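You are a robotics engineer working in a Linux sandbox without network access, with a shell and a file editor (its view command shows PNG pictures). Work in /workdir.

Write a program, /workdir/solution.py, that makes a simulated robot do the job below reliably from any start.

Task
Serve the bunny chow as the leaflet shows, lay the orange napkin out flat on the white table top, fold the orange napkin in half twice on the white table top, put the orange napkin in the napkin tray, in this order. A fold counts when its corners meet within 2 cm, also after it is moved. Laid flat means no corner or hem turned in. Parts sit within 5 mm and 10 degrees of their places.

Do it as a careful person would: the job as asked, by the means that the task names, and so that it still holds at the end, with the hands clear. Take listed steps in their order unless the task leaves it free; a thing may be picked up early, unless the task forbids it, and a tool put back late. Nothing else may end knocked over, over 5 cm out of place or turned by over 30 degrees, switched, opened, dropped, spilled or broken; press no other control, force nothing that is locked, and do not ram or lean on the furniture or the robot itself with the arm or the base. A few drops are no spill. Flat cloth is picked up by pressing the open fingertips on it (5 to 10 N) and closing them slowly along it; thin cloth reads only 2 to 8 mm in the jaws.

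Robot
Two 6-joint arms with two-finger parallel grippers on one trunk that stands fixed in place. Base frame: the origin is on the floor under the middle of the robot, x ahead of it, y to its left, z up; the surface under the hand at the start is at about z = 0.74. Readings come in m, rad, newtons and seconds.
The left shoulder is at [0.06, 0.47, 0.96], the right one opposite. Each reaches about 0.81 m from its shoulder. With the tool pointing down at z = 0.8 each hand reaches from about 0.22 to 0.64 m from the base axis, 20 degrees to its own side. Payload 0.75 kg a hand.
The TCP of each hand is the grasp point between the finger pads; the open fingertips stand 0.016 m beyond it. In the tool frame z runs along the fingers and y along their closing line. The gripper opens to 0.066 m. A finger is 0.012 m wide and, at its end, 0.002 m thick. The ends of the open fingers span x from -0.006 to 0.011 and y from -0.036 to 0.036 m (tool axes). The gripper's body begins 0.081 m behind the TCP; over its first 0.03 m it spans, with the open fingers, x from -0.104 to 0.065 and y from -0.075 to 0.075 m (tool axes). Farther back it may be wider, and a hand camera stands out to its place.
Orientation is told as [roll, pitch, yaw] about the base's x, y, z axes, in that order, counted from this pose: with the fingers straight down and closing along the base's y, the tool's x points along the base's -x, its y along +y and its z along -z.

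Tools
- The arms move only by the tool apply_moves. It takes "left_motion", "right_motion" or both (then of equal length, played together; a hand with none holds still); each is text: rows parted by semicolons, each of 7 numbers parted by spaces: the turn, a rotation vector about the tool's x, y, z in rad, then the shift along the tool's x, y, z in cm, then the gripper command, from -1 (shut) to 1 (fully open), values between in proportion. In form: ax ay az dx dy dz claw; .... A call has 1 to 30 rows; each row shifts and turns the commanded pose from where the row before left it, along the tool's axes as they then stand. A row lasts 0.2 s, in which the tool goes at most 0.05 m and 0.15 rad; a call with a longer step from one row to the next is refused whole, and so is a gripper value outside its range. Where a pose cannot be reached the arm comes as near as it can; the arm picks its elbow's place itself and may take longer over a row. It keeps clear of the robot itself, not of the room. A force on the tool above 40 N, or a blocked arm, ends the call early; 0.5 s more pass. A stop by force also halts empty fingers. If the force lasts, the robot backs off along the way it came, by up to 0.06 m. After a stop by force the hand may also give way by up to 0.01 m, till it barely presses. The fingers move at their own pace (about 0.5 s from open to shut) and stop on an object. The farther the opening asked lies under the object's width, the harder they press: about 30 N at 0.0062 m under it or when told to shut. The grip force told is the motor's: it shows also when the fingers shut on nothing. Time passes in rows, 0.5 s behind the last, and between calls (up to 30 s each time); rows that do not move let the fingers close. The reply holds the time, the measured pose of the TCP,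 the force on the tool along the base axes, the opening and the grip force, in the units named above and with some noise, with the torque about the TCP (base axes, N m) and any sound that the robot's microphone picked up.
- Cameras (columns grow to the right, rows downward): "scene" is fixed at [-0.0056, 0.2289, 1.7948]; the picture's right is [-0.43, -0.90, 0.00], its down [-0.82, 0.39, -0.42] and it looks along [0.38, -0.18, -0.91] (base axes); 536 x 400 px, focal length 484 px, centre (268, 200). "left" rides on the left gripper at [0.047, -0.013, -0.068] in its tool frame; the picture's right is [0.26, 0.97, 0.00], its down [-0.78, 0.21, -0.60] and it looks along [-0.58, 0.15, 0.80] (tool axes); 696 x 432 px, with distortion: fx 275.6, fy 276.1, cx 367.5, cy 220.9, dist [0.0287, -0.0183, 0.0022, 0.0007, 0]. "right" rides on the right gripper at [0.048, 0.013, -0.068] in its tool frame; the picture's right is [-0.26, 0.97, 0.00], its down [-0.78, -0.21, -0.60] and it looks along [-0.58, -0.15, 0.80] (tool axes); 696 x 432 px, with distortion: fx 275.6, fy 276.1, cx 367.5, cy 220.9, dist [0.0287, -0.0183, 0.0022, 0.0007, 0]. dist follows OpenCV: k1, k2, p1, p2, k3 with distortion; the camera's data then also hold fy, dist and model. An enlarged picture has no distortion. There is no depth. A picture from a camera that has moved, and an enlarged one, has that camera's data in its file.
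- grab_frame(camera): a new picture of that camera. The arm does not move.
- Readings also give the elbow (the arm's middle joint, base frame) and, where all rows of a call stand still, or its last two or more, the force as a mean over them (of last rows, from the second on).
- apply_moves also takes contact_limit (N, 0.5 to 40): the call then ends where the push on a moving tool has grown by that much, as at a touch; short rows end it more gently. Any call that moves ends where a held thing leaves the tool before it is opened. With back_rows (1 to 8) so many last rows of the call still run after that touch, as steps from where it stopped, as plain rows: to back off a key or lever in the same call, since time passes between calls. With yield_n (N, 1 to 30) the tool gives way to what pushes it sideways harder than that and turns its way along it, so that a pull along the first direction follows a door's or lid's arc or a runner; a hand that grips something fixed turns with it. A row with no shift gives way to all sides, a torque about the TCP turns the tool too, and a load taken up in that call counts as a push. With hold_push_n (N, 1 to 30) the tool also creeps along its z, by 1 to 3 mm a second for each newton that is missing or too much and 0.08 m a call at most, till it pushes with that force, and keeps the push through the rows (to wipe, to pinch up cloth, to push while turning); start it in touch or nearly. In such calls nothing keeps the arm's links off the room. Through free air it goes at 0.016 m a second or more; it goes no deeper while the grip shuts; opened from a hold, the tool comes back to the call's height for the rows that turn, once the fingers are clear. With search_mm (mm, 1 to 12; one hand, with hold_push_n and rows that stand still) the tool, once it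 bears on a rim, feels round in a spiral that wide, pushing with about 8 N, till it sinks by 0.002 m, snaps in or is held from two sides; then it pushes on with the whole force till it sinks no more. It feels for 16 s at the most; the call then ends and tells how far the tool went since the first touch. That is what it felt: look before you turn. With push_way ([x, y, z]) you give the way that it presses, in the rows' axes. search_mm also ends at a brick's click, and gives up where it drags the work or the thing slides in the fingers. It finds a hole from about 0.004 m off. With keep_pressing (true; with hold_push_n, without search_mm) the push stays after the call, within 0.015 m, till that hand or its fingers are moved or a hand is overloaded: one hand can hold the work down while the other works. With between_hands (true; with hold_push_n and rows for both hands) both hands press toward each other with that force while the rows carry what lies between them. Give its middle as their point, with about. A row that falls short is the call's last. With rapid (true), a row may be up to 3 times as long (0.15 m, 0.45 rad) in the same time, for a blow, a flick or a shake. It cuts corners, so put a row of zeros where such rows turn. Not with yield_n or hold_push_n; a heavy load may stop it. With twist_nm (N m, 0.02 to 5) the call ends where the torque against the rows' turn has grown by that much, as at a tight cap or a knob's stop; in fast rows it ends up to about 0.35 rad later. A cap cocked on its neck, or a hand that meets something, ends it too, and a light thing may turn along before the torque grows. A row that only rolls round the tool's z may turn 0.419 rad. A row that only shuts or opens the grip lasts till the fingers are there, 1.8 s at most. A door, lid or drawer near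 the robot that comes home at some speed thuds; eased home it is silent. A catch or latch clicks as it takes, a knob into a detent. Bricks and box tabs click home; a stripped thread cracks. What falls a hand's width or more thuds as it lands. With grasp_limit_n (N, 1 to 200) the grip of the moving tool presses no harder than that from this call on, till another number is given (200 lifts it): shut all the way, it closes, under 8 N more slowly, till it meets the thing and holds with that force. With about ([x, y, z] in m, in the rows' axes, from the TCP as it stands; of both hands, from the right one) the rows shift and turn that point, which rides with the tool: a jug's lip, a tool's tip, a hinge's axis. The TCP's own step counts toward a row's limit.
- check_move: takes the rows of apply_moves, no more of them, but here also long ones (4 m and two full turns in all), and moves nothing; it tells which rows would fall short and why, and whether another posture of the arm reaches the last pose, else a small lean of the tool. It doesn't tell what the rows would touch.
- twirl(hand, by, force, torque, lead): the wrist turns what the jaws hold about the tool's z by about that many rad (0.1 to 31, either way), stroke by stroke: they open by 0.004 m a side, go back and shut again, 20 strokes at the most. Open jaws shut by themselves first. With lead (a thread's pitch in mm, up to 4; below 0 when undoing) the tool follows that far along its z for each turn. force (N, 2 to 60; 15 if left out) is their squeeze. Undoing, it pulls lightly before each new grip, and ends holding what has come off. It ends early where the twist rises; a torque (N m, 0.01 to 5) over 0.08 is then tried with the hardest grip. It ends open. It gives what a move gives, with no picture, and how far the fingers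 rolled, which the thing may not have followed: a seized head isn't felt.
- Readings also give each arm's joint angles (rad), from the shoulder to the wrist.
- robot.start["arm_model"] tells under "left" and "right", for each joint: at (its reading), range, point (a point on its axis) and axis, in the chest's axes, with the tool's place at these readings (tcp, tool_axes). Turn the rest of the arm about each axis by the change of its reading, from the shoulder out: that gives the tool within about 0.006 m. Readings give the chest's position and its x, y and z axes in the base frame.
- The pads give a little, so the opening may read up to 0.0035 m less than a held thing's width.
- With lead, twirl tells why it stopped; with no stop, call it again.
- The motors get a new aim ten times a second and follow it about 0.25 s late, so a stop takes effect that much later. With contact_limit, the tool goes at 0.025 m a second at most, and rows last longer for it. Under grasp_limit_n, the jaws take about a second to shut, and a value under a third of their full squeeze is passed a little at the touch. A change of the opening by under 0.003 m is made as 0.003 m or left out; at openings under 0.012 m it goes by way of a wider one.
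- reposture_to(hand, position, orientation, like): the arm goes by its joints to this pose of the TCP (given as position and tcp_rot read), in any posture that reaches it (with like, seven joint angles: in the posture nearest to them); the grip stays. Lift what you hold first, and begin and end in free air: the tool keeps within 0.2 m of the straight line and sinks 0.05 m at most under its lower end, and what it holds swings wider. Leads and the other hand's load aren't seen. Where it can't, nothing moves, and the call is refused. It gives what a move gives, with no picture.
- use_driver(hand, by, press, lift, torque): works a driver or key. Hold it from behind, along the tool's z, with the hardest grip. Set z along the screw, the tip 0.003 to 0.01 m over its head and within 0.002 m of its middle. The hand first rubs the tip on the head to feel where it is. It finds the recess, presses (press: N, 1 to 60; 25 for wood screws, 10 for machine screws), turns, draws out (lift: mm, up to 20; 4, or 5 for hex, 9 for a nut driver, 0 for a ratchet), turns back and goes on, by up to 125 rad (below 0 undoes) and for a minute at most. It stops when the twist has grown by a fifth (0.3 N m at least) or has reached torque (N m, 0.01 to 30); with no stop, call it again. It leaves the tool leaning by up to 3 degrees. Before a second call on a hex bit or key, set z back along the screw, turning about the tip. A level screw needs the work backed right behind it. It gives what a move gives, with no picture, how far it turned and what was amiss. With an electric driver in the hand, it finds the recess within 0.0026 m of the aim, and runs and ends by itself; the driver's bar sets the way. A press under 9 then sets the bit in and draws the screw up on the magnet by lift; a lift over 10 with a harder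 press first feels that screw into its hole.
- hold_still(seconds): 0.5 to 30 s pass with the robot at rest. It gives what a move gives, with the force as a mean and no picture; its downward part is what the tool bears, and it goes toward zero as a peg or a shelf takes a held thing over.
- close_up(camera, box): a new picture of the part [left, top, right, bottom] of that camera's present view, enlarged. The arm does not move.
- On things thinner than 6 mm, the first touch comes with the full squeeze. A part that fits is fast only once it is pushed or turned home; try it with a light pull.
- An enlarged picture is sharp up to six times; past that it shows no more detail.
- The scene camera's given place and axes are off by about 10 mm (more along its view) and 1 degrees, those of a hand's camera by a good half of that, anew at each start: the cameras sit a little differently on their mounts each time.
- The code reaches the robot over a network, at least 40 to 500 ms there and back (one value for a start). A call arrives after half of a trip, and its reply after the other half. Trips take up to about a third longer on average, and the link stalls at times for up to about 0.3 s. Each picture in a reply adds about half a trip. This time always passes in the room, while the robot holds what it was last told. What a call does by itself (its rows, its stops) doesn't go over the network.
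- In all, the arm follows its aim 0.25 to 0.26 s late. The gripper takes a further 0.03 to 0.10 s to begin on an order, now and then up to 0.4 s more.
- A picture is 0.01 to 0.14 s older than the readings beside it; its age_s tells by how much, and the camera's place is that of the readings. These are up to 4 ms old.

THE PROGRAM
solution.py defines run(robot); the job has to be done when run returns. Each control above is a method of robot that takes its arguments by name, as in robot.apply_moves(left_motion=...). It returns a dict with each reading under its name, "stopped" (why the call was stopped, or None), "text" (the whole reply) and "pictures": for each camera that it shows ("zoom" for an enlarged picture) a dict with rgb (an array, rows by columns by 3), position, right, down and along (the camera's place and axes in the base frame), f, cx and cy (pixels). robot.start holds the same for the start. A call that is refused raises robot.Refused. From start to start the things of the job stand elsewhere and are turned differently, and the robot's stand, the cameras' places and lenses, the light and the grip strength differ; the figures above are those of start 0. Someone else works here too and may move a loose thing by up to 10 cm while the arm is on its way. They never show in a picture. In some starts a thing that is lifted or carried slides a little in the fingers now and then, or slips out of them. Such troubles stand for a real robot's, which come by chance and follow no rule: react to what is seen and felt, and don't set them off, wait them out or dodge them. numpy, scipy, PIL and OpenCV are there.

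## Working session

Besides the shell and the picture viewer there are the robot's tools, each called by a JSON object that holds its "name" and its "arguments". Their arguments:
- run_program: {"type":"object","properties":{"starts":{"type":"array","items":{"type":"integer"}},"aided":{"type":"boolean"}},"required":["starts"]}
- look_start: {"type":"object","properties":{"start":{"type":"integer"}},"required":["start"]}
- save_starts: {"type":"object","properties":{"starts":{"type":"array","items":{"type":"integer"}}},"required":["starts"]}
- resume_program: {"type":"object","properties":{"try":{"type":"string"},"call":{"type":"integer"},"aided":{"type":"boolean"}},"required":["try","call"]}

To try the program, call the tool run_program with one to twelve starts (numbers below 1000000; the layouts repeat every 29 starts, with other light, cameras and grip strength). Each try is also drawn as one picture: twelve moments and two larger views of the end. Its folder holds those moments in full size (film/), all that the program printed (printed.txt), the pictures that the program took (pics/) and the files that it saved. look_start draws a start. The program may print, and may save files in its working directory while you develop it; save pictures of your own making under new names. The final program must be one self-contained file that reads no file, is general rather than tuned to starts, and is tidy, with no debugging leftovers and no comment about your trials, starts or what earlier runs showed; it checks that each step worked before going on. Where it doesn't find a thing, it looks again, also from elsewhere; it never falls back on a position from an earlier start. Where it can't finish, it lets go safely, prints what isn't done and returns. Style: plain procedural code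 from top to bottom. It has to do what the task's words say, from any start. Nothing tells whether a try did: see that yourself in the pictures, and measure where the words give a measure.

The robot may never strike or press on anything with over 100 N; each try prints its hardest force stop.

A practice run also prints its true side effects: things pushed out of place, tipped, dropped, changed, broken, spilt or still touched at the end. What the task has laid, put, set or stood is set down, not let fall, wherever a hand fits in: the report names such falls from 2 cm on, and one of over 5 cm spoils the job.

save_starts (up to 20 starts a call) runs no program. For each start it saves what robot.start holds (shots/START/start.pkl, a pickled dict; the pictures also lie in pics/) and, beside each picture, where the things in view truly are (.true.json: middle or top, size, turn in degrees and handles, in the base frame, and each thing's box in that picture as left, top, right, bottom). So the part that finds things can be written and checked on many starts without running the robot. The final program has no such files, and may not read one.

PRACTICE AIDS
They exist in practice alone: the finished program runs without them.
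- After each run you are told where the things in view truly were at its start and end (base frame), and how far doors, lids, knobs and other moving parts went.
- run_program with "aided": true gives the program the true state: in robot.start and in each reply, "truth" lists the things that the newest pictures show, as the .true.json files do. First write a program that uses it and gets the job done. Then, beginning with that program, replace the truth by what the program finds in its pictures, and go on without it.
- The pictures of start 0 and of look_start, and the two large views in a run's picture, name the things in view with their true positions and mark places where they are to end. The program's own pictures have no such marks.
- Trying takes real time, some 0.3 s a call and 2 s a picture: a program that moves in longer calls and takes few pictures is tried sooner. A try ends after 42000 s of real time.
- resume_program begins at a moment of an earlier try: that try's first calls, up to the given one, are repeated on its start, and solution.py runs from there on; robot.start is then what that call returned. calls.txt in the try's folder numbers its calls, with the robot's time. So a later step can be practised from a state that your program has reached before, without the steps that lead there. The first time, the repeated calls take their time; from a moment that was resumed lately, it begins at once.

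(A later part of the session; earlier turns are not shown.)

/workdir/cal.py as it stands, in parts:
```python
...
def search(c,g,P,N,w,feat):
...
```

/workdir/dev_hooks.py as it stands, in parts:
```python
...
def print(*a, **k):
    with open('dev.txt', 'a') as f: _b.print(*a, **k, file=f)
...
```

```bash
cd /workdir && sed -n '/checkpoint turned/,/PATH/p' runs/193_start120/dev.txt | cut -c1-220 | head -40; cat > t78.py <<'E'
import glob,re,sys
for run in sys.argv[1:]:
  for f in sorted(glob.glob('runs/%s_start*/dev.txt'%run)):
    t=open(f).read();k=0
    for blk in re.split(r'\n(?=FOLD [12])',t)[1:]:
        if blk.startswith('FOLD 1'): k=0;continue
        k+=1
        if k>1 and 'ALL' not in sys.argv: continue
        v=re.findall(r'>\d: ([-\d,]+)',blk.split('\n')[0]);m=re.findall(r'middle (\w+) ahead (\S+) taken (\S+) hem (\S+)',blk)[:3]
        lag=re.search(r'lag (\S+)',blk);to=re.findall(r'touch (.*?) loose (\[.*?\]) gap (\[.*?\]) \d (\[.*?\])',blk);pi=re.search(r'pinched (.*)',blk);li=re.search(r'LIFTED 2 seen .* true (\[.*?\]) (\[.*?\]) h \[.*?\] (\[.*?\])',blk)
        if not(to and pi and li): continue
        g=[round(x[0]*1e4) for x in eval(to[0][2])];g2=[round(x*1e4) for x in eval(li[3])]
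        print(run,f.split('start')[1][:-8].ljust(3),k,' '.join(v).ljust(30),'|',' '.join('%s/%s/%s'%x[1:] for x in m).ljust(24),'lag',lag[1].rjust(2),'|',re.sub(r'\s+',' ',to[0][0]).ljust(36),to[0][1],to[0][3],g,g2,pi[1][:-7])
E
python3 t78.py 190 191 192 193 | cut -c1-200
```

```text
checkpoint turned call 461 time 680.3
FOLD 2 1>2: -2,5,-5 0>2: -296,-1,-5 3>2: -293,1,-5 | z 6 top 11 max 296
   middle right ahead 0 taken 0 hem -1 score 0.69
   middle left ahead 1 taken 2 hem 3 score 0.58
   middle right ahead -1 taken 0 hem 4 score 0.63
   lag -1 {'left': 0.046, 'right': 0.047}
   touch [0 0 2] 7N 44 [2 1 3] 7N 47 loose [15, 15] gap [(0.004, 7), (0.0019, 22)] 2 [4, 4]
   pinched U 32 L 32 shift 2/1 y -3,1 top 21
LIFTED 2 seen [[126, 123], [124, 125]] true [117 121 117 124] [-18 -11 -21 -11] h [41, 42] [0.004, 0.0019] True
STRIP share 0.469 [0.82 0.84 0.8  0.64] [145. 146. 281. 293.] 1>2: -7,6,-5 0>2: -284,-4,-5 3>2: -281,-4,-4 | z 6 top 13 max 284
   pull left 3.4 0.008
   pull right 2.4 0.008
STRIP share 0.480 [0.85 0.85 0.89 0.78] [143. 145. 296. 298.] 1>2: -6,6,-4 0>2: -295,-15,-4 3>2: -292,-15,-3 | z 5 top 10 max 295
checkpoint turned2 call 516 time 775.8
FOLD 2 1>2: -5,7,-4 0>2: -295,7,-4 3>2: -292,6,-3 | z 5 top 10 max 295
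   middle right ahead 0 taken 2 hem -0 score 0.69
   middle left ahead 2 taken 4 hem 0 score 0.54
   middle right ahead -2 taken 2 hem 5 score 0.66
   lag -1 {'left': 0.046, 'right': 0.047}
   touch [ 1 -1  2] 6N 42 [0 2 3] 7N 45 loose [15, 15] gap [(0.0028, 22), (0.0028, 22)] 0 [3, 4]
   pinched U 34 L 32 shift -1/-3 y -2,-6 top 17
LIFTED 2 seen [[120, 122], [124, 120]] true [120 116 117 118] [-23 -19 -26 -20] h [44, 43] [0.0025, 0.0025] True
   room [4, 4, 4, 4, 4, 4]
PATH Z0 0 [0.315 0.   ]
190 100 1 -5,-1,-1 -299,2,-1 -296,1,1    | -1/0/-1 0/2/3 -1/0/2     lag -2 | [ 1 -1 2] 7N 44 [2 2 3] 9N 49        [14, 15] [3, 5] [33, 72] [33, 24] U 37 L 36 shift -0/-1 y 2,-5
190 100 1 -4,0,-2 -298,2,5 -287,4,2      | -1/0/-1 0/0/2 -1/0/2     lag -2 | [ 1 -2 2] 7N 46 [0 1 3] 8N 49        [14, 16] [2, 4] [27, 30] [27, 30] U 44 L 40 shift -3/-1 y -0,-6
190 110 1 1,2,-1 -293,-6,-1 -289,-3,0    | 0/0/2 0/0/3 -2/0/4       lag -1 | [-1 -2 3] 8N 46 [2 1 4] 7N 48        [15, 15] [4, 4] [18, 18] [18, 18] U 31 L 4 shift 2/2 y 6,4
190 115 1 0,0,-1 -294,-3,-2 -293,-1,-2   | 2/2/-0 1/2/2 2/2/3       lag  1 | [ 0 -1 2] 6N 44 [0 1 3] 6N 46        [15, 15] [2, 4] [25, 22] [25, 22] U 32 L 33 shift -0/0 y -5,1
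190 115 1 -4,-1,-2 -301,-6,-3 -292,-1,-1 | -1/0/1 -2/0/-0 -2/0/3    lag -2 | [1 0 2] 10N 46 [1 1 3] 6N 49         [14, 15] [2, 4] [24, 25] [24, 24] U 37 L 36 shift 4/2 y -5,1
190 115 1 -2,-4,0 -280,-27,12 -294,-11,16 | -6/0/0 -7/0/0 -8/0/3     lag -4 | [-1 0 2] 8N 46 [0 0 3] 7N 50         [14, 16] [2, 4] [27, 31] [27, 31] U 49 L 37 shift -7/0 y -3,-11
190 89  1 2,-2,-2 -290,4,-2 -288,5,-1    | 1/4/-0 2/2/0 0/4/4       lag  0 | [ 1 -1 4] 6N 43 [1 2 3] 7N 43        [14, 15] [4, 3] [16, 25] [16, 25] U 36 L 38 shift -1/-2 y -9,-6
190 90  1 0,2,-5 -292,0,-6 -290,5,-5     | 3/2/-0 1/2/1 3/2/3       lag  2 | [-2 1 2] 8N 44 [1 2 3] 7N 47         [14, 16] [3, 3] [39, 20] [39, 20] U 31 L 11 shift 3/4 y -2,6
190 91  1 1,2,-6 -295,-3,-3 -291,0,-3    | 0/0/-1 -2/0/2            lag -1 | [ 1 -1 3] 7N 46 [3 2 4] 8N 48        [14, 16] [4, 4] [26, 26] [26, 26] U 37 L 36 shift 2/2 y -2,1
190 91  1 18,4,-9 -276,9,-13 -277,8,-4   | 0/0/-3 -2/0/3 -3/0/1     lag -1 | [ 1 -1 4] 6N 46 [2 2 4] 8N 48        [14, 15] [5, 5] [26, 31] [26, 29] U 36 L 35 shift 5/5 y -6,2
190 91  1 0,-3,-2 -295,-6,-4 -291,-2,-2  | -3/0/-4 -4/0/-0          lag -4 | [0 0 3] 8N 46 [1 1 4] 8N 50          [15, 16] [4, 4] [44, 31] [44, 31] U 36 L 39 shift 3/2 y -7,-2
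190 92  1 1,2,-1 -293,3,-1 -290,7,2      | 1/0/-2 -1/0/2            lag  0 | [ 0 -1 3] 8N 46 [-1 -1 2] 7N 47      [14, 14] [4, 3] [23, 32] [23, 31] U 34 L 33 shift -1/-1 y -6,-3
190 93  1 6,0,-6 -289,-6,-7 -292,-2,-5   | 4/0/-0 -5/0/3 2/0/2      lag  3 | [ 1 -1 2] 8N 46 [0 1 3] 7N 50        [14, 15] [5, 4] [39, 30] [39, 30] U 49 L 37 shift 4/0 y -11,-0
190 93  1 1,0,-1 -294,-5,-2 -293,-3,-2   | 1/0/-1 -5/0/1 0/0/1      lag  0 | [0 0 3] 7N 46 [0 0 3] 6N 47          [14, 15] [3, 4] [37, 25] [37, 25] U 37 L 36 shift -4/-2 y -1,-5
190 94  1 6,1,-3 -290,1,-4 -289,1,-4     | 5/0/1 0/2/3 5/0/2        lag  4 | [ 1 -1 3] 6N 44 [2 2 4] 8N 50        [14, 16] [4, 7] [44, 65] [44, 32] U 44 L 38 shift 7/4 y -12,-3
190 95  1 3,-5,0 -292,0,0 -293,-1,3      | 2/2/-1 0/0/3 1/0/2       lag  1 | [ 1 -2 3] 8N 46 [2 1 3] 6N 48        [14, 15] [3, 4] [19, 31] [19, 31] U 32 L 32 shift 1/1 y 2,3
190 96  1 3,1,-6 -291,-1,-7 -292,2,-6    | 2/2/-1 -1/2/5 4/0/0      lag  1 | [ 1 -1 2] 8N 44 [-1 3 3] 8N 48       [14, 15] [3, 4] [43, 19] [43, 19] U 33 L 15 shift -4/-3 y 4,0
190 96  1 -15,-14,-3 -293,-7,-3 -293,-3,6 | -2/0/0 -4/0/3 -1/0/1     lag -3 | [1 0 2] 7N 46 [2 1 3] 7N 49          [14, 16] [3, 4] [42, 30] [42, 30] U 57 L 35 shift 14/4 y -15,6
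190 96  1 -12,-18,-11 -289,-3,-11 -290,-2,0 | -5/0/2 -1/2/2 -3/0/3     lag -4 | [ 0 -2 3] 6N 44 [0 0 3] 6N 49        [14, 17] [3, 4] [18, 42] [18, 42] U 39 L 35 shift 4/3 y -9,3
190 99  1 -3,5,0 -296,5,0 -289,5,5       | -1/2/-1 0/2/4 0/0/1      lag -2 | [0 0 2] 7N 44 [0 0 3] 6N 49          [15, 16] [3, 3] [24, 22] [24, 22] U 33 L 32 shift 0/-1 y 4,-2
191 101 1 3,-3,-1 -293,-5,-2 -292,-2,-1  | 2/0/-1 1/0/2 2/0/2       lag  1 | [0 0 3] 8N 46 [1 2 4] 6N 46          [15, 14] [5, 5] [48, 20] [48, 20] U 34 L 33 shift -1/-0 y 0,3
191 102 1 -1,-2,-1 -296,-6,-1 -292,1,2   | 0/0/-2 -1/0/3 0/0/1      lag -1 | [0 1 2] 7N 46 [4 3 4] 8N 47          [15, 15] [3, 4] [27, 34] [27, 25] U 47 L 38 shift 0/3 y -6,-8
191 104 1 -4,2,-2 -299,-5,-3 -293,0,-2   | -1/0/-2 0/2/3 -1/0/0     lag -2 | [ 1 -3 4] 7N 44 [1 1 3] 8N 47        [15, 15] [5, 4] [22, 22] [22, 22] U 32 L 8 shift 1/8 y 5,7
191 105 1 -1,-4,-1 -293,-3,-3 -292,1,-3  | 1/2/2 1/2/3 1/2/5        lag  0 | [ 2 -1 3] 7N 44 [0 0 3] 7N 45        [15, 15] [4, 3] [33, 24] [33, 24] U 32 L 31 shift 2/1 y 0,-1
191 106 1 -4,1,0 -299,2,0 -296,4,0       | -1/0/-2 0/2/3 -2/0/2     lag -2 | [ 0 -1 4] 7N 44 [0 1 3] 6N 47        [15, 14] [4, 3] [16, 25] [16, 25] U 36 L 34 shift 2/-1 y -1,-1
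191 108 1 -1,-1,-6 -294,3,-7 -289,3,-5   | -1/2/-2 1/2/0 -3/2/3     lag -2 | [ 0 -1 3] 8N 44 [0 0 3] 7N 45        [14, 15] [4, 2] [23, 18] [23, 18] U 31 L 28 shift 5/7 y -3,6
191 109 1 1,2,-4 -294,-9,-5 -291,-5,-2   | 3/0/1 1/2/1 3/2/5        lag  2 | [0 0 3] 7N 44 [0 0 1] 6N 45          [15, 15] [3, 2] [23, 25] [23, 25] U 34 L 35 shift 3/3 y -4,3
191 111 1 2,1,-1 -292,0,-1 -293,1,-1     | 0/0/0 1/2/0 0/0/3        lag -1 | [0 0 2] 6N 44 [1 1 3] 7N 47          [14, 15] [3, 3] [24, 24] [24, 24] U 54 L 29 shift 9/8 y -14,3
191 112 1 -1,2,-2 -297,0,-2 -292,2,6     | 0/0/-0 -1/2/3 1/0/2      lag -1 | [0 0 2] 7N 44 [0 0 2] 6N 47          [15, 15] [2, 3] [24, 24] [24, 24] U 33 L 35 shift -1/-2 y -3,-4
191 114 1 -4,1,-1 -296,1,-1 -294,2,0     | -1/2/-1 1/2/3 -3/0/2     lag -2 | [ 0 -1 2] 6N 44 [1 1 4] 7N 47        [13, 16] [3, 5] [16, 24] [16, 24] U 44 L 36 shift -1/2 y -3,-10
192 117 1 -1,-1,-1 -297,0,-1 -294,0,0    | 0/2/-1 0/2/4 1/2/2       lag -1 | [ 1 -1 3] 10N 44 [1 3 4] 6N 45       [14, 16] [3, 4] [20, 24] [20, 24] U 34 L 34 shift 2/2 y 1,1
192 118 1 -2,2,-4 -295,2,-4 -289,3,-3    | -1/2/-2 3/2/2 -2/2/4     lag -2 | [ 1 -1 3] 7N 44 [ 1 -1 3] 7N 45      [15, 16] [4, 3] [30, 18] [32, 18] U 31 L 32 shift 2/2 y -4,-1
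192 119 1 -4,5,-4 -299,-5,-3 -293,5,-1   | 0/0/0 0/2/2 0/0/3        lag -1 | [1 0 2] 6N 44 [1 3 3] 6N 46          [15, 15] [2, 4] [24, 24] [24, 24] U 35 L 34 shift 0/-1 y 2,-3
192 120 1 -1,3,-3 -295,0,-3 -291,3,-3    | -1/2/-0 1/2/4 -2/0/4     lag -2 | [0 0 2] 6N 44 [1 2 4] 7N 47          [15, 16] [6, 4] [22, 19] [22, 19] U 32 L 7 shift 5/3 y 6,12
192 121 1 -1,-2,-2 -295,-2,-3 -291,-1,1  | 1/0/-1 0/2/5 1/0/-1      lag  0 | [ 1 -1 4] 8N 44 [0 1 3] 7N 47        [14, 14] [4, 3] [18, 20] [18, 20] U 32 L 30 shift -1/-1 y 3,-2
192 122 1 4,1,-1 -292,-4,-1 -294,1,0     | 3/0/0 -1/2/1 2/0/3       lag  2 | [ 2 -2 2] 7N 44 [0 0 3] 9N 47        [14, 16] [2, 4] [23, 20] [23, 20] U 35 L 33 shift 1/2 y -3,0
192 124 1 1,4,-1 -292,0,-3 -292,0,-2     | 1/2/-2 2/2/1 1/0/3       lag  0 | [0 0 2] 8N 44 [3 1 4] 6N 47          [15, 15] [5, 5] [15, 22] [15, 22] U 31 L 28 shift 1/2 y 6,-1
192 98  1 -1,2,-3 -297,-3,-3 -291,0,0    | -1/0/1 0/0/1 -1/0/3      lag -2 | [ 1 -1 3] 9N 46 [1 1 3] 7N 47        [14, 14] [3, 3] [23, 23] [23, 23] U 35 L 34 shift 0/-0 y 2,-2
193 100 1 -1,-2,-2 -296,3,-2 -295,4,-1   | -1/0/-2 0/2/2 -1/0/2     lag -2 | [ 2 -3 2] 6N 44 [1 1 3] 7N 47        [14, 14] [3, 3] [21, 27] [21, 27] U 35 L 33 shift 6/5 y -4,6
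193 110 1 -2,0,-10 -295,-5,-10 -293,-3,-9 | 0/0/0 -1/2/2 0/0/3       lag -1 | [ 0 -1 3] 8N 44 [2 2 3] 7N 47        [15, 15] [3, 3] [24, 24] [24, 24] U 59 L 61 shift -9/-10 y -5,-19
193 115 1 1,-4,0 -294,-5,-2 -295,-5,-2   | 2/0/-4 1/2/3 2/0/-1      lag  1 | [ 0 -2 2] 7N 44 [1 1 3] 9N 47        [15, 15] [2, 4] [26, 31] [26, 31] U 33 L 32 shift -0/-0 y 3,-3
193 118 1 0,0,-1 -292,2,-1 -288,4,-1     | -1/2/2 2/0/0 -2/2/7      lag -2 | [ 1 -1 3] 8N 46 [2 1 3] 6N 45        [15, 15] [3, 3] [18, 18] [18, 18] U 31 L 26 shift 5/4 y 8,10
193 119 1 -5,-3,-1 -299,-2,-1 -296,1,1   | 1/0/1 0/2/4 1/0/4        lag  0 | [ 0 -1 2] 7N 44 [0 2 3] 8N 46        [14, 14] [2, 4] [32, 20] [32, 20] U 34 L 27 shift 1/-1 y 2,3
193 120 1 -2,5,-5 -296,-1,-5 -293,1,-5   | 0/0/-1 1/2/3 -1/0/4      lag -1 | [0 0 2] 7N 44 [2 1 3] 7N 47          [15, 15] [4, 4] [40, 19] [40, 19] U 32 L 32 shift 2/1 y -3,1
193 89  1 0,1,0 -293,3,-1 -289,5,0       | -2/2/-2 0/2/3 -4/2/2     lag -3 | [ 1 -2 4] 6N 44 [1 1 3] 7N 45        [15, 14] [4, 3] [27, 19] [27, 19] U 29 L 16 shift 2/8 y -0,9
193 90  1 -1,0,-5 -297,-6,-5 -291,0,-4   | 0/2/0 0/2/2 1/0/3        lag -1 | [0 0 2] 7N 44 [1 2 3] 7N 46          [13, 15] [2, 3] [23, 20] [23, 20] U 34 L 6 shift 5/2 y -1,6
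193 92  1 7,-1,0 -288,4,-1 -288,5,5      | 5/0/-2 3/0/1             lag  4 | [ 2 -2 3] 7N 46 [0 1 2] 6N 47        [15, 14] [4, 3] [23, 40] [23, 40] U 44 L 39 shift 4/2 y -6,-6
193 96  1 8,-34,-3 -286,-36,-3 -289,-10,-3 | 1/0/5 -1/0/2 2/0/8       lag -0 | [ 0 -1 2] 7N 46 [1 1 3] 8N 47        [13, 15] [3, 4] [18, 21] [18, 21] U 31 L 32 shift 1/1 y 2,5
193 98  1 -5,-3,-2 -299,-7,-2 -293,-4,2  | -1/0/-1 -3/0/0 -1/0/2    lag -2 | [ 0 -1 3] 7N 46 [1 1 3] 7N 47        [14, 14] [4, 3] [27, 23] [27, 23] U 46 L 36 shift -1/2 y -3,-8
193 99  1 5,5,0 -288,4,-2 -289,5,1       | 3/2/-1 0/2/4 5/0/0       lag  2 | [ 0 -3 2] 6N 44 [1 2 3] 8N 47        [15, 15] [2, 4] [24, 30] [24, 30] U 34 L 35 shift 2/2 y 2,-4
```

```bash
cd /workdir && wc -c e5[0-9].py e6[0-9].py e7[1-6].py | tr '\n' ' '; echo; grep -l "def pinch\|def take_middles" e*.py; for f in e66.py e67.py e68.py; do echo "#### $f"; cut -c1-260 $f | head -45; done
```

```text
 1509 e50.py   164 e51.py  1351 e52.py  4823 e53.py  3341 e54.py  1062 e55.py  2408 e56.py  1853 e57.py  2158 e58.py  3154 e59.py  2166 e60.py  1124 e61.py   822 e62.py  2756 e63.py  2063 e64.py  1200 e65.py  2840 e66.py  2520 e67.py  1134 e68.py  1893 e69.py  1258 e71.py  1385 e72.py  1124 e73.py  1267 e74.py   498 e75.py  4328 e76.py 50201 total 
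e60.py
e66.py
e72.py
e73.py
ex_cloth.py
#### e66.py
_lil=lies_in_layers
def extra_views(layers):
    b=cloth_box()
    JOB['tag']='extra%d'%layers
    if layers==4:
        for h,off,d in (('left',(.03,-.03),.2),('right',(.05,-.05),.2)):
            v=look_at(h,b[:2]+off,d)
    JOB['tag']=None
def lies_in_layers(layers):
    global spread_corners
    sc=spread_corners;got=[]
    def keep(v): got.append(sc(v));return got[-1]
    spread_corners=keep;JOB['tag']='L%d'%layers
    try: r=_lil(layers)
    finally: spread_corners=sc;JOB['tag']=None
    C=np.array(truth('orange napkin')['own_corners']);D=length(C[:,None]-C[None])
    bad=D.max() if layers==4 else np.sort(D,1)[:,1].max()
    print('   CHECK',layers,'ok' if r is not None else 'BAD','true %d'%round(bad*1e3))
    if got: extra_views(layers)
    if layers==4: rel('F2')
    return got[-1] if got and bad<(.03 if layers==4 else .025) else None
_ck=checkpoint
def checkpoint(tag):
    n=_DEV.setdefault('cks',{});n[tag]=n.get(tag,0)+1;_ck(tag if n[tag]==1 else '%s%d'%(tag,n[tag]))
def ends(tag):
    n=truth('orange napkin');C=np.array(n['own_corners']);d,lf,Q=_DEV['stack']
    if len(Q)<3: return
    o=[Q[0][1],Q[0][0],Q[2][0],Q[1][0]]
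    if tag=='start': _DEV['C0']=C;return
    D=(C-_DEV['C0'])*1e3;a=-D[o,:2]@d;b=-D[o,:2]@lf
    print('  ',tag,'U %.0f L %.0f shift %.0f/%.0f y %.0f,%.0f'%(a[0]-a[2],a[1]-a[3],(a[0]+a[2])/2,(a[1]+a[3])/2,b[0],b[2]),'top',round(n['top_z']*1e3-740))
_tm=take_middles
def START(): return int(_os.getcwd().split('start')[-1])
VARS=dict(A=dict(first=True,span=.046),B=dict(first=False,span=.046),C=dict(first=False,span=.050))
MINATT=2
def take_middles(views,sides,layers):
    if layers==2:
        k=_DEV['att']=_DEV.get('att',0)+1
        name=list(VARS)[(START()+k)%len(VARS)]
        V.update(VARS[name]);print('VARIANT',name,k)
    return _tm(views,sides,layers)
def judge(reaches,yaw):
    C=np.array(truth('orange napkin')['own_corners']);d,lf,Q=_DEV['stack']
    if len(Q)==3:
        o=[Q[0][1],Q[2][0],Q[0][0],Q[1][0]];r=own_frame(np.r_[where('right')[:2],yaw],C[o])*1e3;r[::2,0]*=-1
#### e67.py
_lil=lies_in_layers
def extra_views(layers):
    b=cloth_box()
    JOB['tag']='extra%d'%layers
    if layers==4:
        for h,off,d in (('left',(.03,-.03),.2),('right',(.05,-.05),.2)):
            v=look_at(h,b[:2]+off,d)
    JOB['tag']=None
def lies_in_layers(layers):
    global spread_corners
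    sc=spread_corners;got=[]
    def keep(v): got.append(sc(v));return got[-1]
    spread_corners=keep;JOB['tag']='L%d'%layers
    try: r=_lil(layers)
    finally: spread_corners=sc;JOB['tag']=None
    C=np.array(truth('orange napkin')['own_corners']);D=length(C[:,None]-C[None])
    bad=D.max() if layers==4 else np.sort(D,1)[:,1].max()
    print('   CHECK',layers,'ok' if r is not None else 'BAD','true %d'%round(bad*1e3))
    if got: extra_views(layers)
    if layers==4: rel('F2')
    return got[-1] if got and bad<(.05 if layers==4 else .03) else None
_ck=checkpoint
def checkpoint(tag):
    n=_DEV.setdefault('cks',{});n[tag]=n.get(tag,0)+1;_ck(tag if n[tag]==1 else '%s%d'%(tag,n[tag]))
def ends(tag):
    n=truth('orange napkin');C=np.array(n['own_corners']);d,lf,Q=_DEV['stack']
    if len(Q)<3: return
    o=[Q[0][1],Q[0][0],Q[2][0],Q[1][0]]
    if tag=='start': _DEV['C0']=C;return
    D=(C-_DEV['C0'])*1e3;a=-D[o,:2]@d;b=-D[o,:2]@lf
    print('  ',tag,'U %.0f L %.0f shift %.0f/%.0f y %.0f,%.0f'%(a[0]-a[2],a[1]-a[3],(a[0]+a[2])/2,(a[1]+a[3])/2,b[0],b[2]),'top',round(n['top_z']*1e3-740))
def START(): return int(_os.getcwd().split('start')[-1])
def judge(reaches,yaw):
    C=np.array(truth('orange napkin')['own_corners']);d,lf,Q=_DEV['stack']
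    if len(Q)==3:
        o=[Q[0][1],Q[2][0],Q[0][0],Q[1][0]];r=own_frame(np.r_[where('right')[:2],yaw],C[o])*1e3;r[::2,0]*=-1
        ok=abs(r[0,0]-r[1,0])<16 and abs(r[2,0]-r[3,0])<22 and np.abs(r[:2,0]-r[2:,0]).max()<17
    else:
        o=[Q[1][1],Q[1][0],Q[0][1],Q[0][0]];r=np.vstack([own_frame(np.r_[where(h)[:2],yaw],C[o[2*i:2*i+2]]) for i,h in enumerate(HANDS)])*1e3;r[::2,0]*=-1
        ok=abs(r[0,0]-r[1,0])<20 and abs(r[2,0]-r[3,0])<20
    print('LIFTED',len(Q)-1,'seen',(reaches*1e3).round().astype(int).tolist(),'true',r[:,0].round().astype(int),r[:,1].round().astype(int),'h',[round((where(h)[2]-TABLE)*1e3) for h in HANDS],[gap(h) for h in HANDS],ok)
    _DEV['att']=_DEV.get('att',0)+(len(Q)==3)
    return holds(HANDS) and (ok or _DEV['att']>=3)
_run=run
def run(robot):
#### e68.py
PATHS=dict(P0=(0,LAYING[1]*[1,1,.52]),P1=(0,LAYING[2]),P2=(.02,np.c_[LAYING[2][:,0]*1.1,LAYING[2][:,1],np.linspace(.3,.35,8)]))
_ld=lay_down
def lay_down(routes,forward):
    if len(routes)==1 or len(_DEV['stack'][2])<3: return _ld(routes,forward)
    hang,span=_DEV['hang'];first={h:r[0] for h,r in routes.items()}
    order=[['P1','P0','P2'],['P2','P0','P1']][START()%2]
    for k,name in enumerate(order):
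        dx,steps=PATHS[name]
        R={h:np.vstack([first[h],route_of(ridge_pose(h,hang+[dx,SIDE[h]*span/2],0.,2),forward,steps)]) for h in HANDS}
        print('PATH',name,[round(route_cost(h,R[h][1:])) for h in HANDS])
        if k==2: return _ld(R,forward)
        glide({h:r[:2] for h,r in R.items()},pace=.015);stack('   hang')
        glide({h:r[2:-3] for h,r in R.items()},pace=.015)
        glide({h:r[-3:] for h,r in R.items()},pace=.012)
        stack('   low %s %s'%([round((where(h)[2]-TABLE)*1e3) for h in R],[gap(h) for h in R]));snap('low'+name,at=np.mean([where(h)[:3] for h in R],0)+[.07,0,0],rad=.13)
        glide({h:r[[-3,-5]] for h,r in R.items()},pace=.015)
        first={h:r[1] for h,r in R.items()}
```

```bash
cd /workdir && for f in e60.py e71.py e72.py e73.py; do echo "#### $f"; cut -c1-240 $f | head -30; done; ls runs/193_start120/ | head -30; tail -3 runs/193_start120/calls.txt | cut -c1-200
```

```text
#### e60.py
P=dict(up=.045,span=.044,rest=.015,ease=0.002,paths=())
def ends(tag):
    n=truth('orange napkin');C=np.array(n['own_corners']);d,lf,Q=_DEV['stack'];o=[Q[0][1],Q[0][0],Q[2][0],Q[1][0]]
    if tag=='start': _DEV['C0']=C;return
    D=(C-_DEV['C0'])*1e3;a=-D[o,:2]@d;b=-D[o,:2]@lf
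    print('  ',tag,'U %.0f L %.0f shift %.0f/%.0f y %.0f,%.0f'%(a[0]-a[2],a[1]-a[3],(a[0]+a[2])/2,(a[1]+a[3])/2,b[0],b[2]),'top',round(n['top_z']*1e3-740))
def pinch(h,grip,span):
    gather({h:grip},{h:span},P['rest']);ends('gathered')
    if P['ease']:
        t=where(h);ARM[h]['lead']=np.zeros(6);creep({h:raised(t,P['ease'])})
    shut([h]);ends('clamped');zoom('clamp',h,.04)
def trial(sides):
    hover(ridge_grips(sides,2));ends('start')
    sides={h:middle_of_side(h,sides[h],JOB['offsets'][1]) for h in HANDS}
    grips=ridge_grips(sides,2);first=dict(grips);inw=unit(grips['right'][:2]-grips['left'][:2])
    pinch('left',grips['left'],P['span'])
    glide({'left':grips['left']+np.r_[P['up']**2/.24*inw,P['up'],0,0,0]},pace=.012);ends('left up')
    sides['right']=middle_of_side('right',sides['right'],JOB['offsets'][1])
    grips=ridge_grips(sides,2)
    pinch('right',grips['right'],P['span']-min(sides['right'][3],.004))
    return sides,first
PATHS=dict(C0=LAYING*[1,1,.5],
  steep=np.array([(0,.162,.3),(.01,.125,.3),(.04,.09,.3),(.08,.05,.33),(.115,.02,.35),(.125,.012,.35)]),
  early=np.c_[LAYING[:,:2],[.35]*6],
  long=np.array([(0,.162,.1),(.015,.135,.15),(.08,.115,.2),(.15,.075,.3),(.18,.03,.33),(.19,.012,.33)]),
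  back=np.array([(0,.162,.1),(.015,.135,.15),(.06,.115,.2),(.11,.075,.3),(.16,.03,.33),(.145,.012,.33)]))
def run(robot):
    resume(robot,'152','turned');corners=JOB['Q']
    try:
        sides = {hand: np.r_[(near + far) / 2, heading(far - near)] for hand, (near, far) in zip(HANDS, corners[[[1, 0], [2, 3]], :2])}
#### e71.py
TOLERANCES=(5,);MOST_LIFTS=6
_ld=lay_down
def lay_down(routes,forward):
    if len(routes)==1 or len(_DEV['stack'][2])<3: return _ld(routes,forward)
    first={h:r[0] for h,r in routes.items()}
    order=['LRB','RBL','BLR'][START()%3]
    for k,name in enumerate(order):
        R={h:np.vstack([first[h],r[1:]]) for h,r in routes.items()}
        for h in HANDS: R[h][1:,2]+=SIDE[h]*dict(L=-1,R=1,B=0)[name]*np.array([.008,.008,.008,.008,.007,.004,.001,0])
        print('PATH',name)
        if k==2: return _ld(R,forward)
        glide({h:r[:2] for h,r in R.items()},pace=.015);stack('   hang')
        glide({h:r[2:-3] for h,r in R.items()},pace=.015)
        glide({h:r[-3:] for h,r in R.items()},pace=.012)
        stack('   low %s %s'%([round((where(h)[2]-TABLE)*1e3) for h in R],[gap(h) for h in R]))
        glide({h:r[[-3,-5]] for h,r in R.items()},pace=.015)
        first={h:r[1] for h,r in R.items()}
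_aas=aim_at_seat;_wig=wiggle
def aim_at_seat(name,*a):
    r=_aas(name,*a);_DEV['off']=False
    if r and name=='spoon' and not _DEV.get('spoiled'):
        _DEV['spoiled']=_DEV['off']=True;r[0][:2]+=laid([(-.008,0),(.008,0),(0,.006),(0,-.006)][START()%4],np.r_[0,0,PLACE['board'][2]])
    return r
def wiggle(h):
    if not _DEV['off']: _wig(h)
#### e72.py
def gf(tag): print(' ',tag,*['%.1f/%.0f'%(gap(h)*1e3,JOB['reply'][h+'_grasp_force']) for h in HANDS],end='')
def to(hands,o,rows=1): play({h:[np.r_[raised(ARM[h]['goal'],.0001*(k+1)),o] for k in range(rows)] for h in hands})
def pinch(grips,sides,spans):
    v=_DEV['v']
    gather(grips,{h:max(spans[h]-sides[h][3],.022) for h in grips},{h:.014+(spans[h]-RIDGE)/2 for h in grips})
    print('\n  VAR',v,end='')
    if 'e' in v: creep({h:raised(where(h),.002) for h in grips})
    print(' h',[round((where(h)[2]-TABLE)*1e3,1) for h in grips],[round(push_felt(h)) for h in grips],end='')
    if 'f' in v: to(grips,0.);gf('fast')
    else:
        for o in (.0115,.008,.0045): to(grips,o,2);gf('%.1f:'%(o*1e3))
        if 'm' in v: to(grips,.001,2);gf('1:')
    print()
    return holds(grips)
def run(robot):
    resume(robot,'182','turned')
    for v in ('ef','es','s','f','esm','sm'):
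        _DEV['v']=v;views=smooth_strip()
        if views is None: break
        corners=spread_corners(views)
        sides={hand: np.r_[(near + far) / 2, heading(far - near)] for hand, (near, far) in zip(HANDS, corners[[[1, 0], [2, 3]], :2])}
        stack('FOLD 2',-way(sides['left'][2]))
        grips,held=take_middles(views,sides,2);ends('pinched')
        lifts_evenly(grips,2);gf('air');zoom(v)
        to(grips,0.);to(grips,0.);gf('shut');print();zoom(v+'_shut')
        smooth_down(grips)
#### e73.py
def gf(tag): print(' ',tag,*['%.1f/%.0f'%(gap(h)*1e3,JOB['reply'][h+'_grasp_force']) for h in HANDS],end='')
def to(hands,o,rows=1): play({h:[np.r_[raised(ARM[h]['goal'],.0001*(k+1)),o] for k in range(rows)] for h in hands})
_pinch=pinch
def pinch(grips,sides,spans):
    gather(grips,{h:max(spans[h]-sides[h][3],.022) for h in grips},{h:.014+(spans[h]-RIDGE)/2 for h in grips})
    creep({h:raised(where(h),.002) for h in grips})
    for o in (.009,_DEV['o']): to(grips,o,2)
    gf('soft');print()
    return holds(grips)
_ld=lay_down
def lay_down(routes,forward):
    R=routes
    glide({h:r[:2] for h,r in R.items()},pace=.015);stack('   hang')
    glide({h:r[2:-3] for h,r in R.items()},pace=.015)
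    glide({h:r[-3:] for h,r in R.items()},pace=.012)
    stack('   low %s %s'%([round((where(h)[2]-TABLE)*1e3) for h in R],[gap(h) for h in R]))
    to(R,0.)
    glide({h:r[[-3,-5]] for h,r in R.items()},pace=.015)
    _ld({h:np.vstack([r[1],r[1:]]) for h,r in R.items()},forward)
def snap(*a,**k): pass
def run(robot):
    resume(robot,'182','turned');_DEV['o']=[.004,.0035,.0045][RUN()%3]
    fold(see_napkin(),2,False)
calls.txt
ck_beside.pkl
ck_served.pkl
ck_turned.pkl
ck_turned2.pkl
dev.txt
film
film.png
log.pkl
pics
printed.txt
solution.py
x01_lay.png
x02_lay.png
x03_lay.png
x04_lay.png
x05_lay.png
x06_L2.png
x07_strip.png
x08_strip.png
x09_strip.png
x10_L4.png
x11_beside.png
x12_astride.png
x13_gripped.png
x14_tray.png
698 1063.5 s grab_frame
699 1065.1 s apply_moves
700 1065.2 s grab_frame
```

```bash
cd /workdir; for d in $(ls -d runs/1[5-9]*_start* | awk -F_ '{c[$1]++; if (c[$1]==1) print}' | tail -42); do echo -n "$(basename $d) $(stat -c %y $d/solution.py | cut -c12-19) $(stat -c %y $d/calls.txt | cut -c12-19) $(tail -1 $d/calls.txt | cut -d' ' -f2) | "; done
```

```text
152_start42 03:20:28 00:00:00 866.5 | 153_start42 04:08:26 00:00:00 727.0 | 154_start42 04:28:10 00:00:00 719.0 | 155_start42 04:31:57 00:00:00 734.1 | 156_start42 04:38:44 00:00:00 719.9 | 157_start42 04:43:02 00:00:00 727.0 | 158_start42 04:50:34 00:00:00 737.3 | 159_start46 04:57:36 00:00:00 881.0 | 160_start47 05:17:24 00:00:00 650.7 | 161_start46 05:35:21 00:00:00 879.9 | 162_start46 05:38:10 00:00:00 853.4 | 163_start46 05:43:00 00:00:00 901.9 | 164_start46 05:49:25 00:00:00 891.0 | 165_start46 05:58:43 00:00:00 1285.6 | 166_start46 06:21:04 00:00:00 895.2 | 167_start42 06:28:29 00:00:00 750.7 | 168_start42 06:36:59 00:00:00 707.4 | 169_start47 06:41:00 00:00:00 621.2 | 170_start49 06:43:41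 00:00:00 700.6 | 171_start53 07:00:30 00:00:00 662.8 | 172_start42 21:25:29 00:00:00 703.2 | 173_start53 21:46:13 00:00:00 664.3 | 174_start54 22:21:15 00:00:00 1328.9 | 175_start55 00:26:02 00:00:00 643.3 | 176_start55 01:12:21 00:00:00 642.5 | 177_start55 01:26:32 00:00:00 641.0 | 178_start42 02:56:45 00:00:00 3140.7 | 179_start59 05:49:27 00:00:00 976.3 | 180_start76 07:16:20 00:00:00 786.9 | 181_start76 07:40:59 00:00:00 751.5 | 182_start77 10:24:58 00:00:00 914.4 | 183_start83 11:11:27 00:00:00 1155.8 | 184_start83 11:41:12 00:00:00 782.2 | 185_start83 11:44:25 00:00:00 784.8 | 186_start83 11:47:26 00:00:00 790.3 | 187_start85 11:54:18 00:00:00 431.2 | 188_start85 12:03:30 00:00:00 563.6 | 189_start85 12:10:51 00:00:00 969.6 | 190_start100 12:30:00 00:00:00 2870.5 | 191_start101 20:00:20 00:00:00 1152.5 | 192_start113 20:59:25 00:00:00 572.4 | 193_start100 22:02:03 00:00:00 1012.2 | 
```

```bash
cd /workdir && cat > t79.py <<'E'
import glob,re,sys
for run in sys.argv[1:]:
  for f in sorted(glob.glob('runs/%s_start*/dev.txt'%run)):
    t=open(f).read()
    g=lambda pat:[[round(x*1e4) for x in eval(m)] for m in re.findall(pat,t)]
    a=[x for x in g(r'tested (\[.*?\])') if len(x)==2][:4];b=g(r'LIFTED 1 .* h \[.*?\] (\[.*?\])')[:3];c=g(r'LIFTED 2 .* h \[.*?\] (\[.*?\])')[:6]
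    if c: print(run,f.split('start')[1][:-8].ljust(3),*['%s corner %-16s f1 %-10s f2 %-24s'%(n,*[' '.join(str(x[i]) for x in v) for v in (a,b,c)]) for i,n in enumerate('LR')])
E
python3 t79.py 191 192 193; python3 t78.py 193 ALL | awk '$3>1' | cut -c1-190
```

```text
191 101 L corner 18               f1 18         f2 48 36                    R corner 22               f1 17         f2 20 35                   
191 102 L corner 18               f1 20         f2 27                       R corner 20               f1 20         f2 25                      
191 104 L corner 15               f1 20         f2 22                       R corner 20               f1 20         f2 22                      
191 105 L corner 20 20            f1 20         f2 33                       R corner 15 18            f1 18         f2 24                      
191 106 L corner 18               f1 16         f2 16 25                    R corner 16               f1 18         f2 25 24                   
191 108 L corner 21               f1 18         f2 23 48                    R corner 19               f1 18         f2 18 27                   
191 109 L corner 17               f1 19         f2 23                       R corner 17               f1 19         f2 25                      
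191 111 L corner 22               f1 19         f2 24                       R corner 19               f1 19         f2 24                      
191 112 L corner 18               f1 18         f2 24                       R corner 18               f1 18         f2 24                      
191 114 L corner 16               f1 24         f2 16 16                    R corner 16               f1 16         f2 24 20                   
192 117 L corner 20               f1 24         f2 20                       R corner 20               f1 20         f2 24                      
192 118 L corner 16               f1 18         f2 32 23                    R corner 16               f1 18         f2 18 23                   
192 119 L corner 20               f1 20         f2 24                       R corner 20               f1 20         f2 24                      
192 120 L corner 19               f1 22         f2 22 25 28                 R corner 15               f1 22         f2 19 19 25                
192 121 L corner 18               f1 16         f2 18 18                    R corner 16               f1 18         f2 20 20                   
192 122 L corner 16               f1 16         f2 23                       R corner 12               f1 20         f2 20                      
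192 124 L corner 15               f1 19         f2 15                       R corner 19               f1 19         f2 22                      
192 98  L corner 15               f1 19         f2 23                       R corner 19               f1 15         f2 23                      
193 100 L corner 24               f1 21         f2 21                       R corner 18               f1 18         f2 27                      
193 110 L corner 18               f1 18         f2 24 48 33                 R corner 12               f1 18         f2 24 63 42                
193 115 L corner 18               f1 20         f2 26                       R corner 16               f1 19         f2 31                      
193 118 L corner 16               f1 18         f2 18 25 35 16 16           R corner 18               f1 18         f2 18 18 21 23 25          
193 119 L corner 16               f1 16         f2 32 24                    R corner 16               f1 16         f2 20 40                   
193 120 L corner 19               f1 19         f2 40 25                    R corner 19               f1 22         f2 19 25                   
193 89  L corner 16               f1 19         f2 27 43 21 19 19 19        R corner 19               f1 19         f2 19 19 102 27 29 34      
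193 90  L corner 20               f1 20         f2 23 23 51 23 27           R corner 16               f1 20         f2 20 20 27 23 20          
193 92  L corner 18               f1 19         f2 23 17 15 23              R corner 18               f1 18         f2 40 50 27 25             
193 96  L corner 22 29 18         f1 18         f2 18 40 18                 R corner 22 29 18         f1 19         f2 21 19 19                
193 98  L corner 15               f1 15         f2 27                       R corner 23               f1 19         f2 23                      
193 99  L corner 18               f1 16         f2 24                       R corner 20               f1 16         f2 30                      
193 110 2 -4,1,-3 -256,7,-3 -295,-19,-3  | 2/2/-3 -1/2/-2 1/2/-1    lag  1 | [ 2 -1 3] 7N 44 [1 0 3] 8N 45        [15, 15] [5, 4] [48, 66] [48, 63] U 44 L 39 shift 8/8 y -11,-1
193 110 3 -7,2,-3 -258,7,-3 -294,-18,-3  | 3/2/-2 0/2/-5 1/2/0      lag  2 | [ 0 -3 3] 8N 44 [0 2 3] 7N 45        [15, 16] [4, 4] [33, 42] [33, 42] U 35 L 31 shift -0/-0 y -0,-4
193 118 2 3,-13,1 -293,2,0 -291,2,1      | 1/4/-4 -2/8/9 0/4/1      lag  0 | [1 0 4] 6N 38 [1 1 3] 6N 43          [14, 15] [4, 3] [25, 18] [25, 18] U 31 L 31 shift 3/3 y -3,-0
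193 118 3 6,-27,0 -288,-12,0 -290,-16,0  | 3/4/3 -2/2/9 2/2/8       lag  2 | [ 1 -1 4] 7N 44 [1 1 3] 6N 45        [15, 15] [5, 3] [35, 21] [35, 21] U 42 L 24 shift 9/0 y -4,0
193 118 4 8,-35,0 -278,-15,-1 -287,-20,-1 | 4/2/4 2/4/6 2/2/8        lag  3 | [ 1 -2 4] 7N 42 [0 0 3] 7N 45        [14, 15] [4, 3] [16, 25] [16, 23] U 50 L 29 shift 5/-8 y -7,-6
193 118 5 19,-54,1 -271,-22,0 -280,-28,0 | 3/4/6 3/2/6 1/4/12       lag  2 | [ 2 -2 4] 7N 44 [1 2 2] 6N 43        [15, 15] [4, 3] [16, 25] [16, 25] U 34 L 33 shift 1/-2 y 15,4
193 119 2 -6,3,-1 -290,1,-1 -293,-3,2    | 2/2/3 1/2/1 2/0/6        lag  1 | [ 0 -2 2] 6N 44 [0 0 4] 6N 47        [14, 14] [3, 5] [24, 40] [24, 40] U 30 L 23 shift -2/-4 y 7,-7
193 120 2 -5,7,-4 -295,7,-4 -292,6,-3    | 0/2/-0 2/4/0 -2/2/5      lag -1 | [ 1 -1 2] 6N 42 [0 2 3] 7N 45        [15, 15] [3, 4] [28, 28] [25, 25] U 34 L 32 shift -1/-3 y -2,-6
193 89  2 -14,12,-2 -297,4,-2 -286,9,-1  | -1/2/-3 -2/2/-2 -5/4/2   lag -2 | [1 0 4] 6N 44 [1 1 3] 7N 43          [14, 15] [5, 3] [43, 19] [43, 19] U 26 L 17 shift 5/5 y -3,10
193 89  3 -17,10,-1 -289,7,-1 -275,11,0  | -6/12/3 0/2/-4 -8/10/7   lag -4 | [-1 -2 4] 7N 44 [-1 -1 2] 8N 37      [14, 14] [4, 3] [21, 103] [21, 102] U 18 L 17 shift -3/-5 y 8,4
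193 89  4 -10,7,-1 -289,-1,-1 -277,6,0   | -7/14/1 0/6/-2 -9/14/3   lag -4 | [ 1 -1 4] 7N 40 [ 0 -1 2] 7N 33      [14, 14] [4, 4] [19, 27] [19, 27] U 41 L 40 shift -12/-16 y 3,-12
193 89  5 -11,5,-1 -286,6,-1 -279,8,0    | 0/8/2 -1/4/-1 -3/6/6     lag -1 | [ 0 -1 4] 8N 42 [0 2 2] 7N 41        [15, 16] [7, 4] [19, 30] [19, 29] U 51 L 15 shift 23/6 y -22,12
193 89  6 -15,6,-2 -288,4,-2 -281,5,-1   | 0/8/0 -1/4/-1 -5/6/6     lag -1 | [ 0 -1 4] 8N 42 [0 1 3] 7N 41        [14, 15] [5, 3] [19, 34] [19, 34] U 20 L 19 shift 6/6 y 2,17
193 90  2 15,-10,-4 -282,-3,-4 -274,0,-3 | 6/10/-6 1/8/0 6/10/-3    lag  4 | [0 0 2] 7N 37 [-1 1 3] 6N 37         [14, 16] [2, 4] [23, 20] [23, 20] U 16 L 11 shift -3/-1 y 6,-1
193 90  3 14,-10,-2 -276,-3,-2 -278,-6,-2 | 12/6/1 0/4/0 11/6/5      lag  4 | [ 0 -2 2] 7N 42 [1 2 3] 7N 41        [14, 14] [4, 4] [51, 27] [51, 27] U 22 L 19 shift 2/3 y 1,1
193 90  4 11,-8,-3 -286,-3,-3 -286,-3,-2 | 6/4/3 -3/2/1 6/4/6       lag  4 | [0 0 2] 7N 44 [0 1 3] 7N 43          [15, 14] [4, 4] [23, 23] [23, 23] U 27 L 30 shift 0/1 y -0,-1
193 90  5 2,-1,-5 -294,-2,-5 -295,-2,-4  | -5/2/2 -4/2/4 -5/2/5     lag -4 | [ 1 -1 2] 6N 44 [1 3 3] 6N 45        [15, 15] [3, 4] [27, 20] [27, 20] U 36 L 29 shift 3/3 y 0,-1
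193 92  2 -5,8,0 -281,8,-1 -279,5,4      | 2/8/6 -1/6/9             lag  1 | [ 0 -1 3] 7N 46 [0 1 3] 9N 41        [13, 14] [4, 3] [17, 50] [17, 50] U 19 L 18 shift -1/-3 y 6,7
193 92  3 -2,7,-1 -295,7,-1 -292,5,5     | 0/2/-2 -2/0/1            lag -1 | [ 1 -1 3] 7N 46 [1 2 3] 7N 47        [15, 15] [3, 3] [16, 28] [15, 27] U 57 L 39 shift -10/-1 y -4,-2
193 92  4 -2,6,-1 -286,5,-1 -274,2,5     | 1/8/1 -2/10/4            lag -0 | [1 0 3] 8N 46 [1 2 2] 6N 37          [13, 14] [4, 3] [23, 25] [23, 25] U 19 L 21 shift 5/2 y -1,6
193 96  2 2,-36,-3 -287,-30,-3 -294,-8,-3 | 1/0/-4 0/2/5 2/0/-2      lag  0 | [ 1 -1 2] 6N 44 [-1 2 3] 7N 47       [15, 15] [5, 4] [40, 19] [40, 19] U 35 L 15 shift -2/-9 y 2,-6
193 96  3 15,-55,-3 -276,-39,-3 -293,-19,-3 | 2/2/-5 0/2/11 4/0/-4     lag  1 | [ 0 -1 3] 8N 44 [0 1 2] 7N 47        [14, 14] [3, 3] [18, 19] [18, 19] U 31 L 9 shift -0/-1 y 2,1
```

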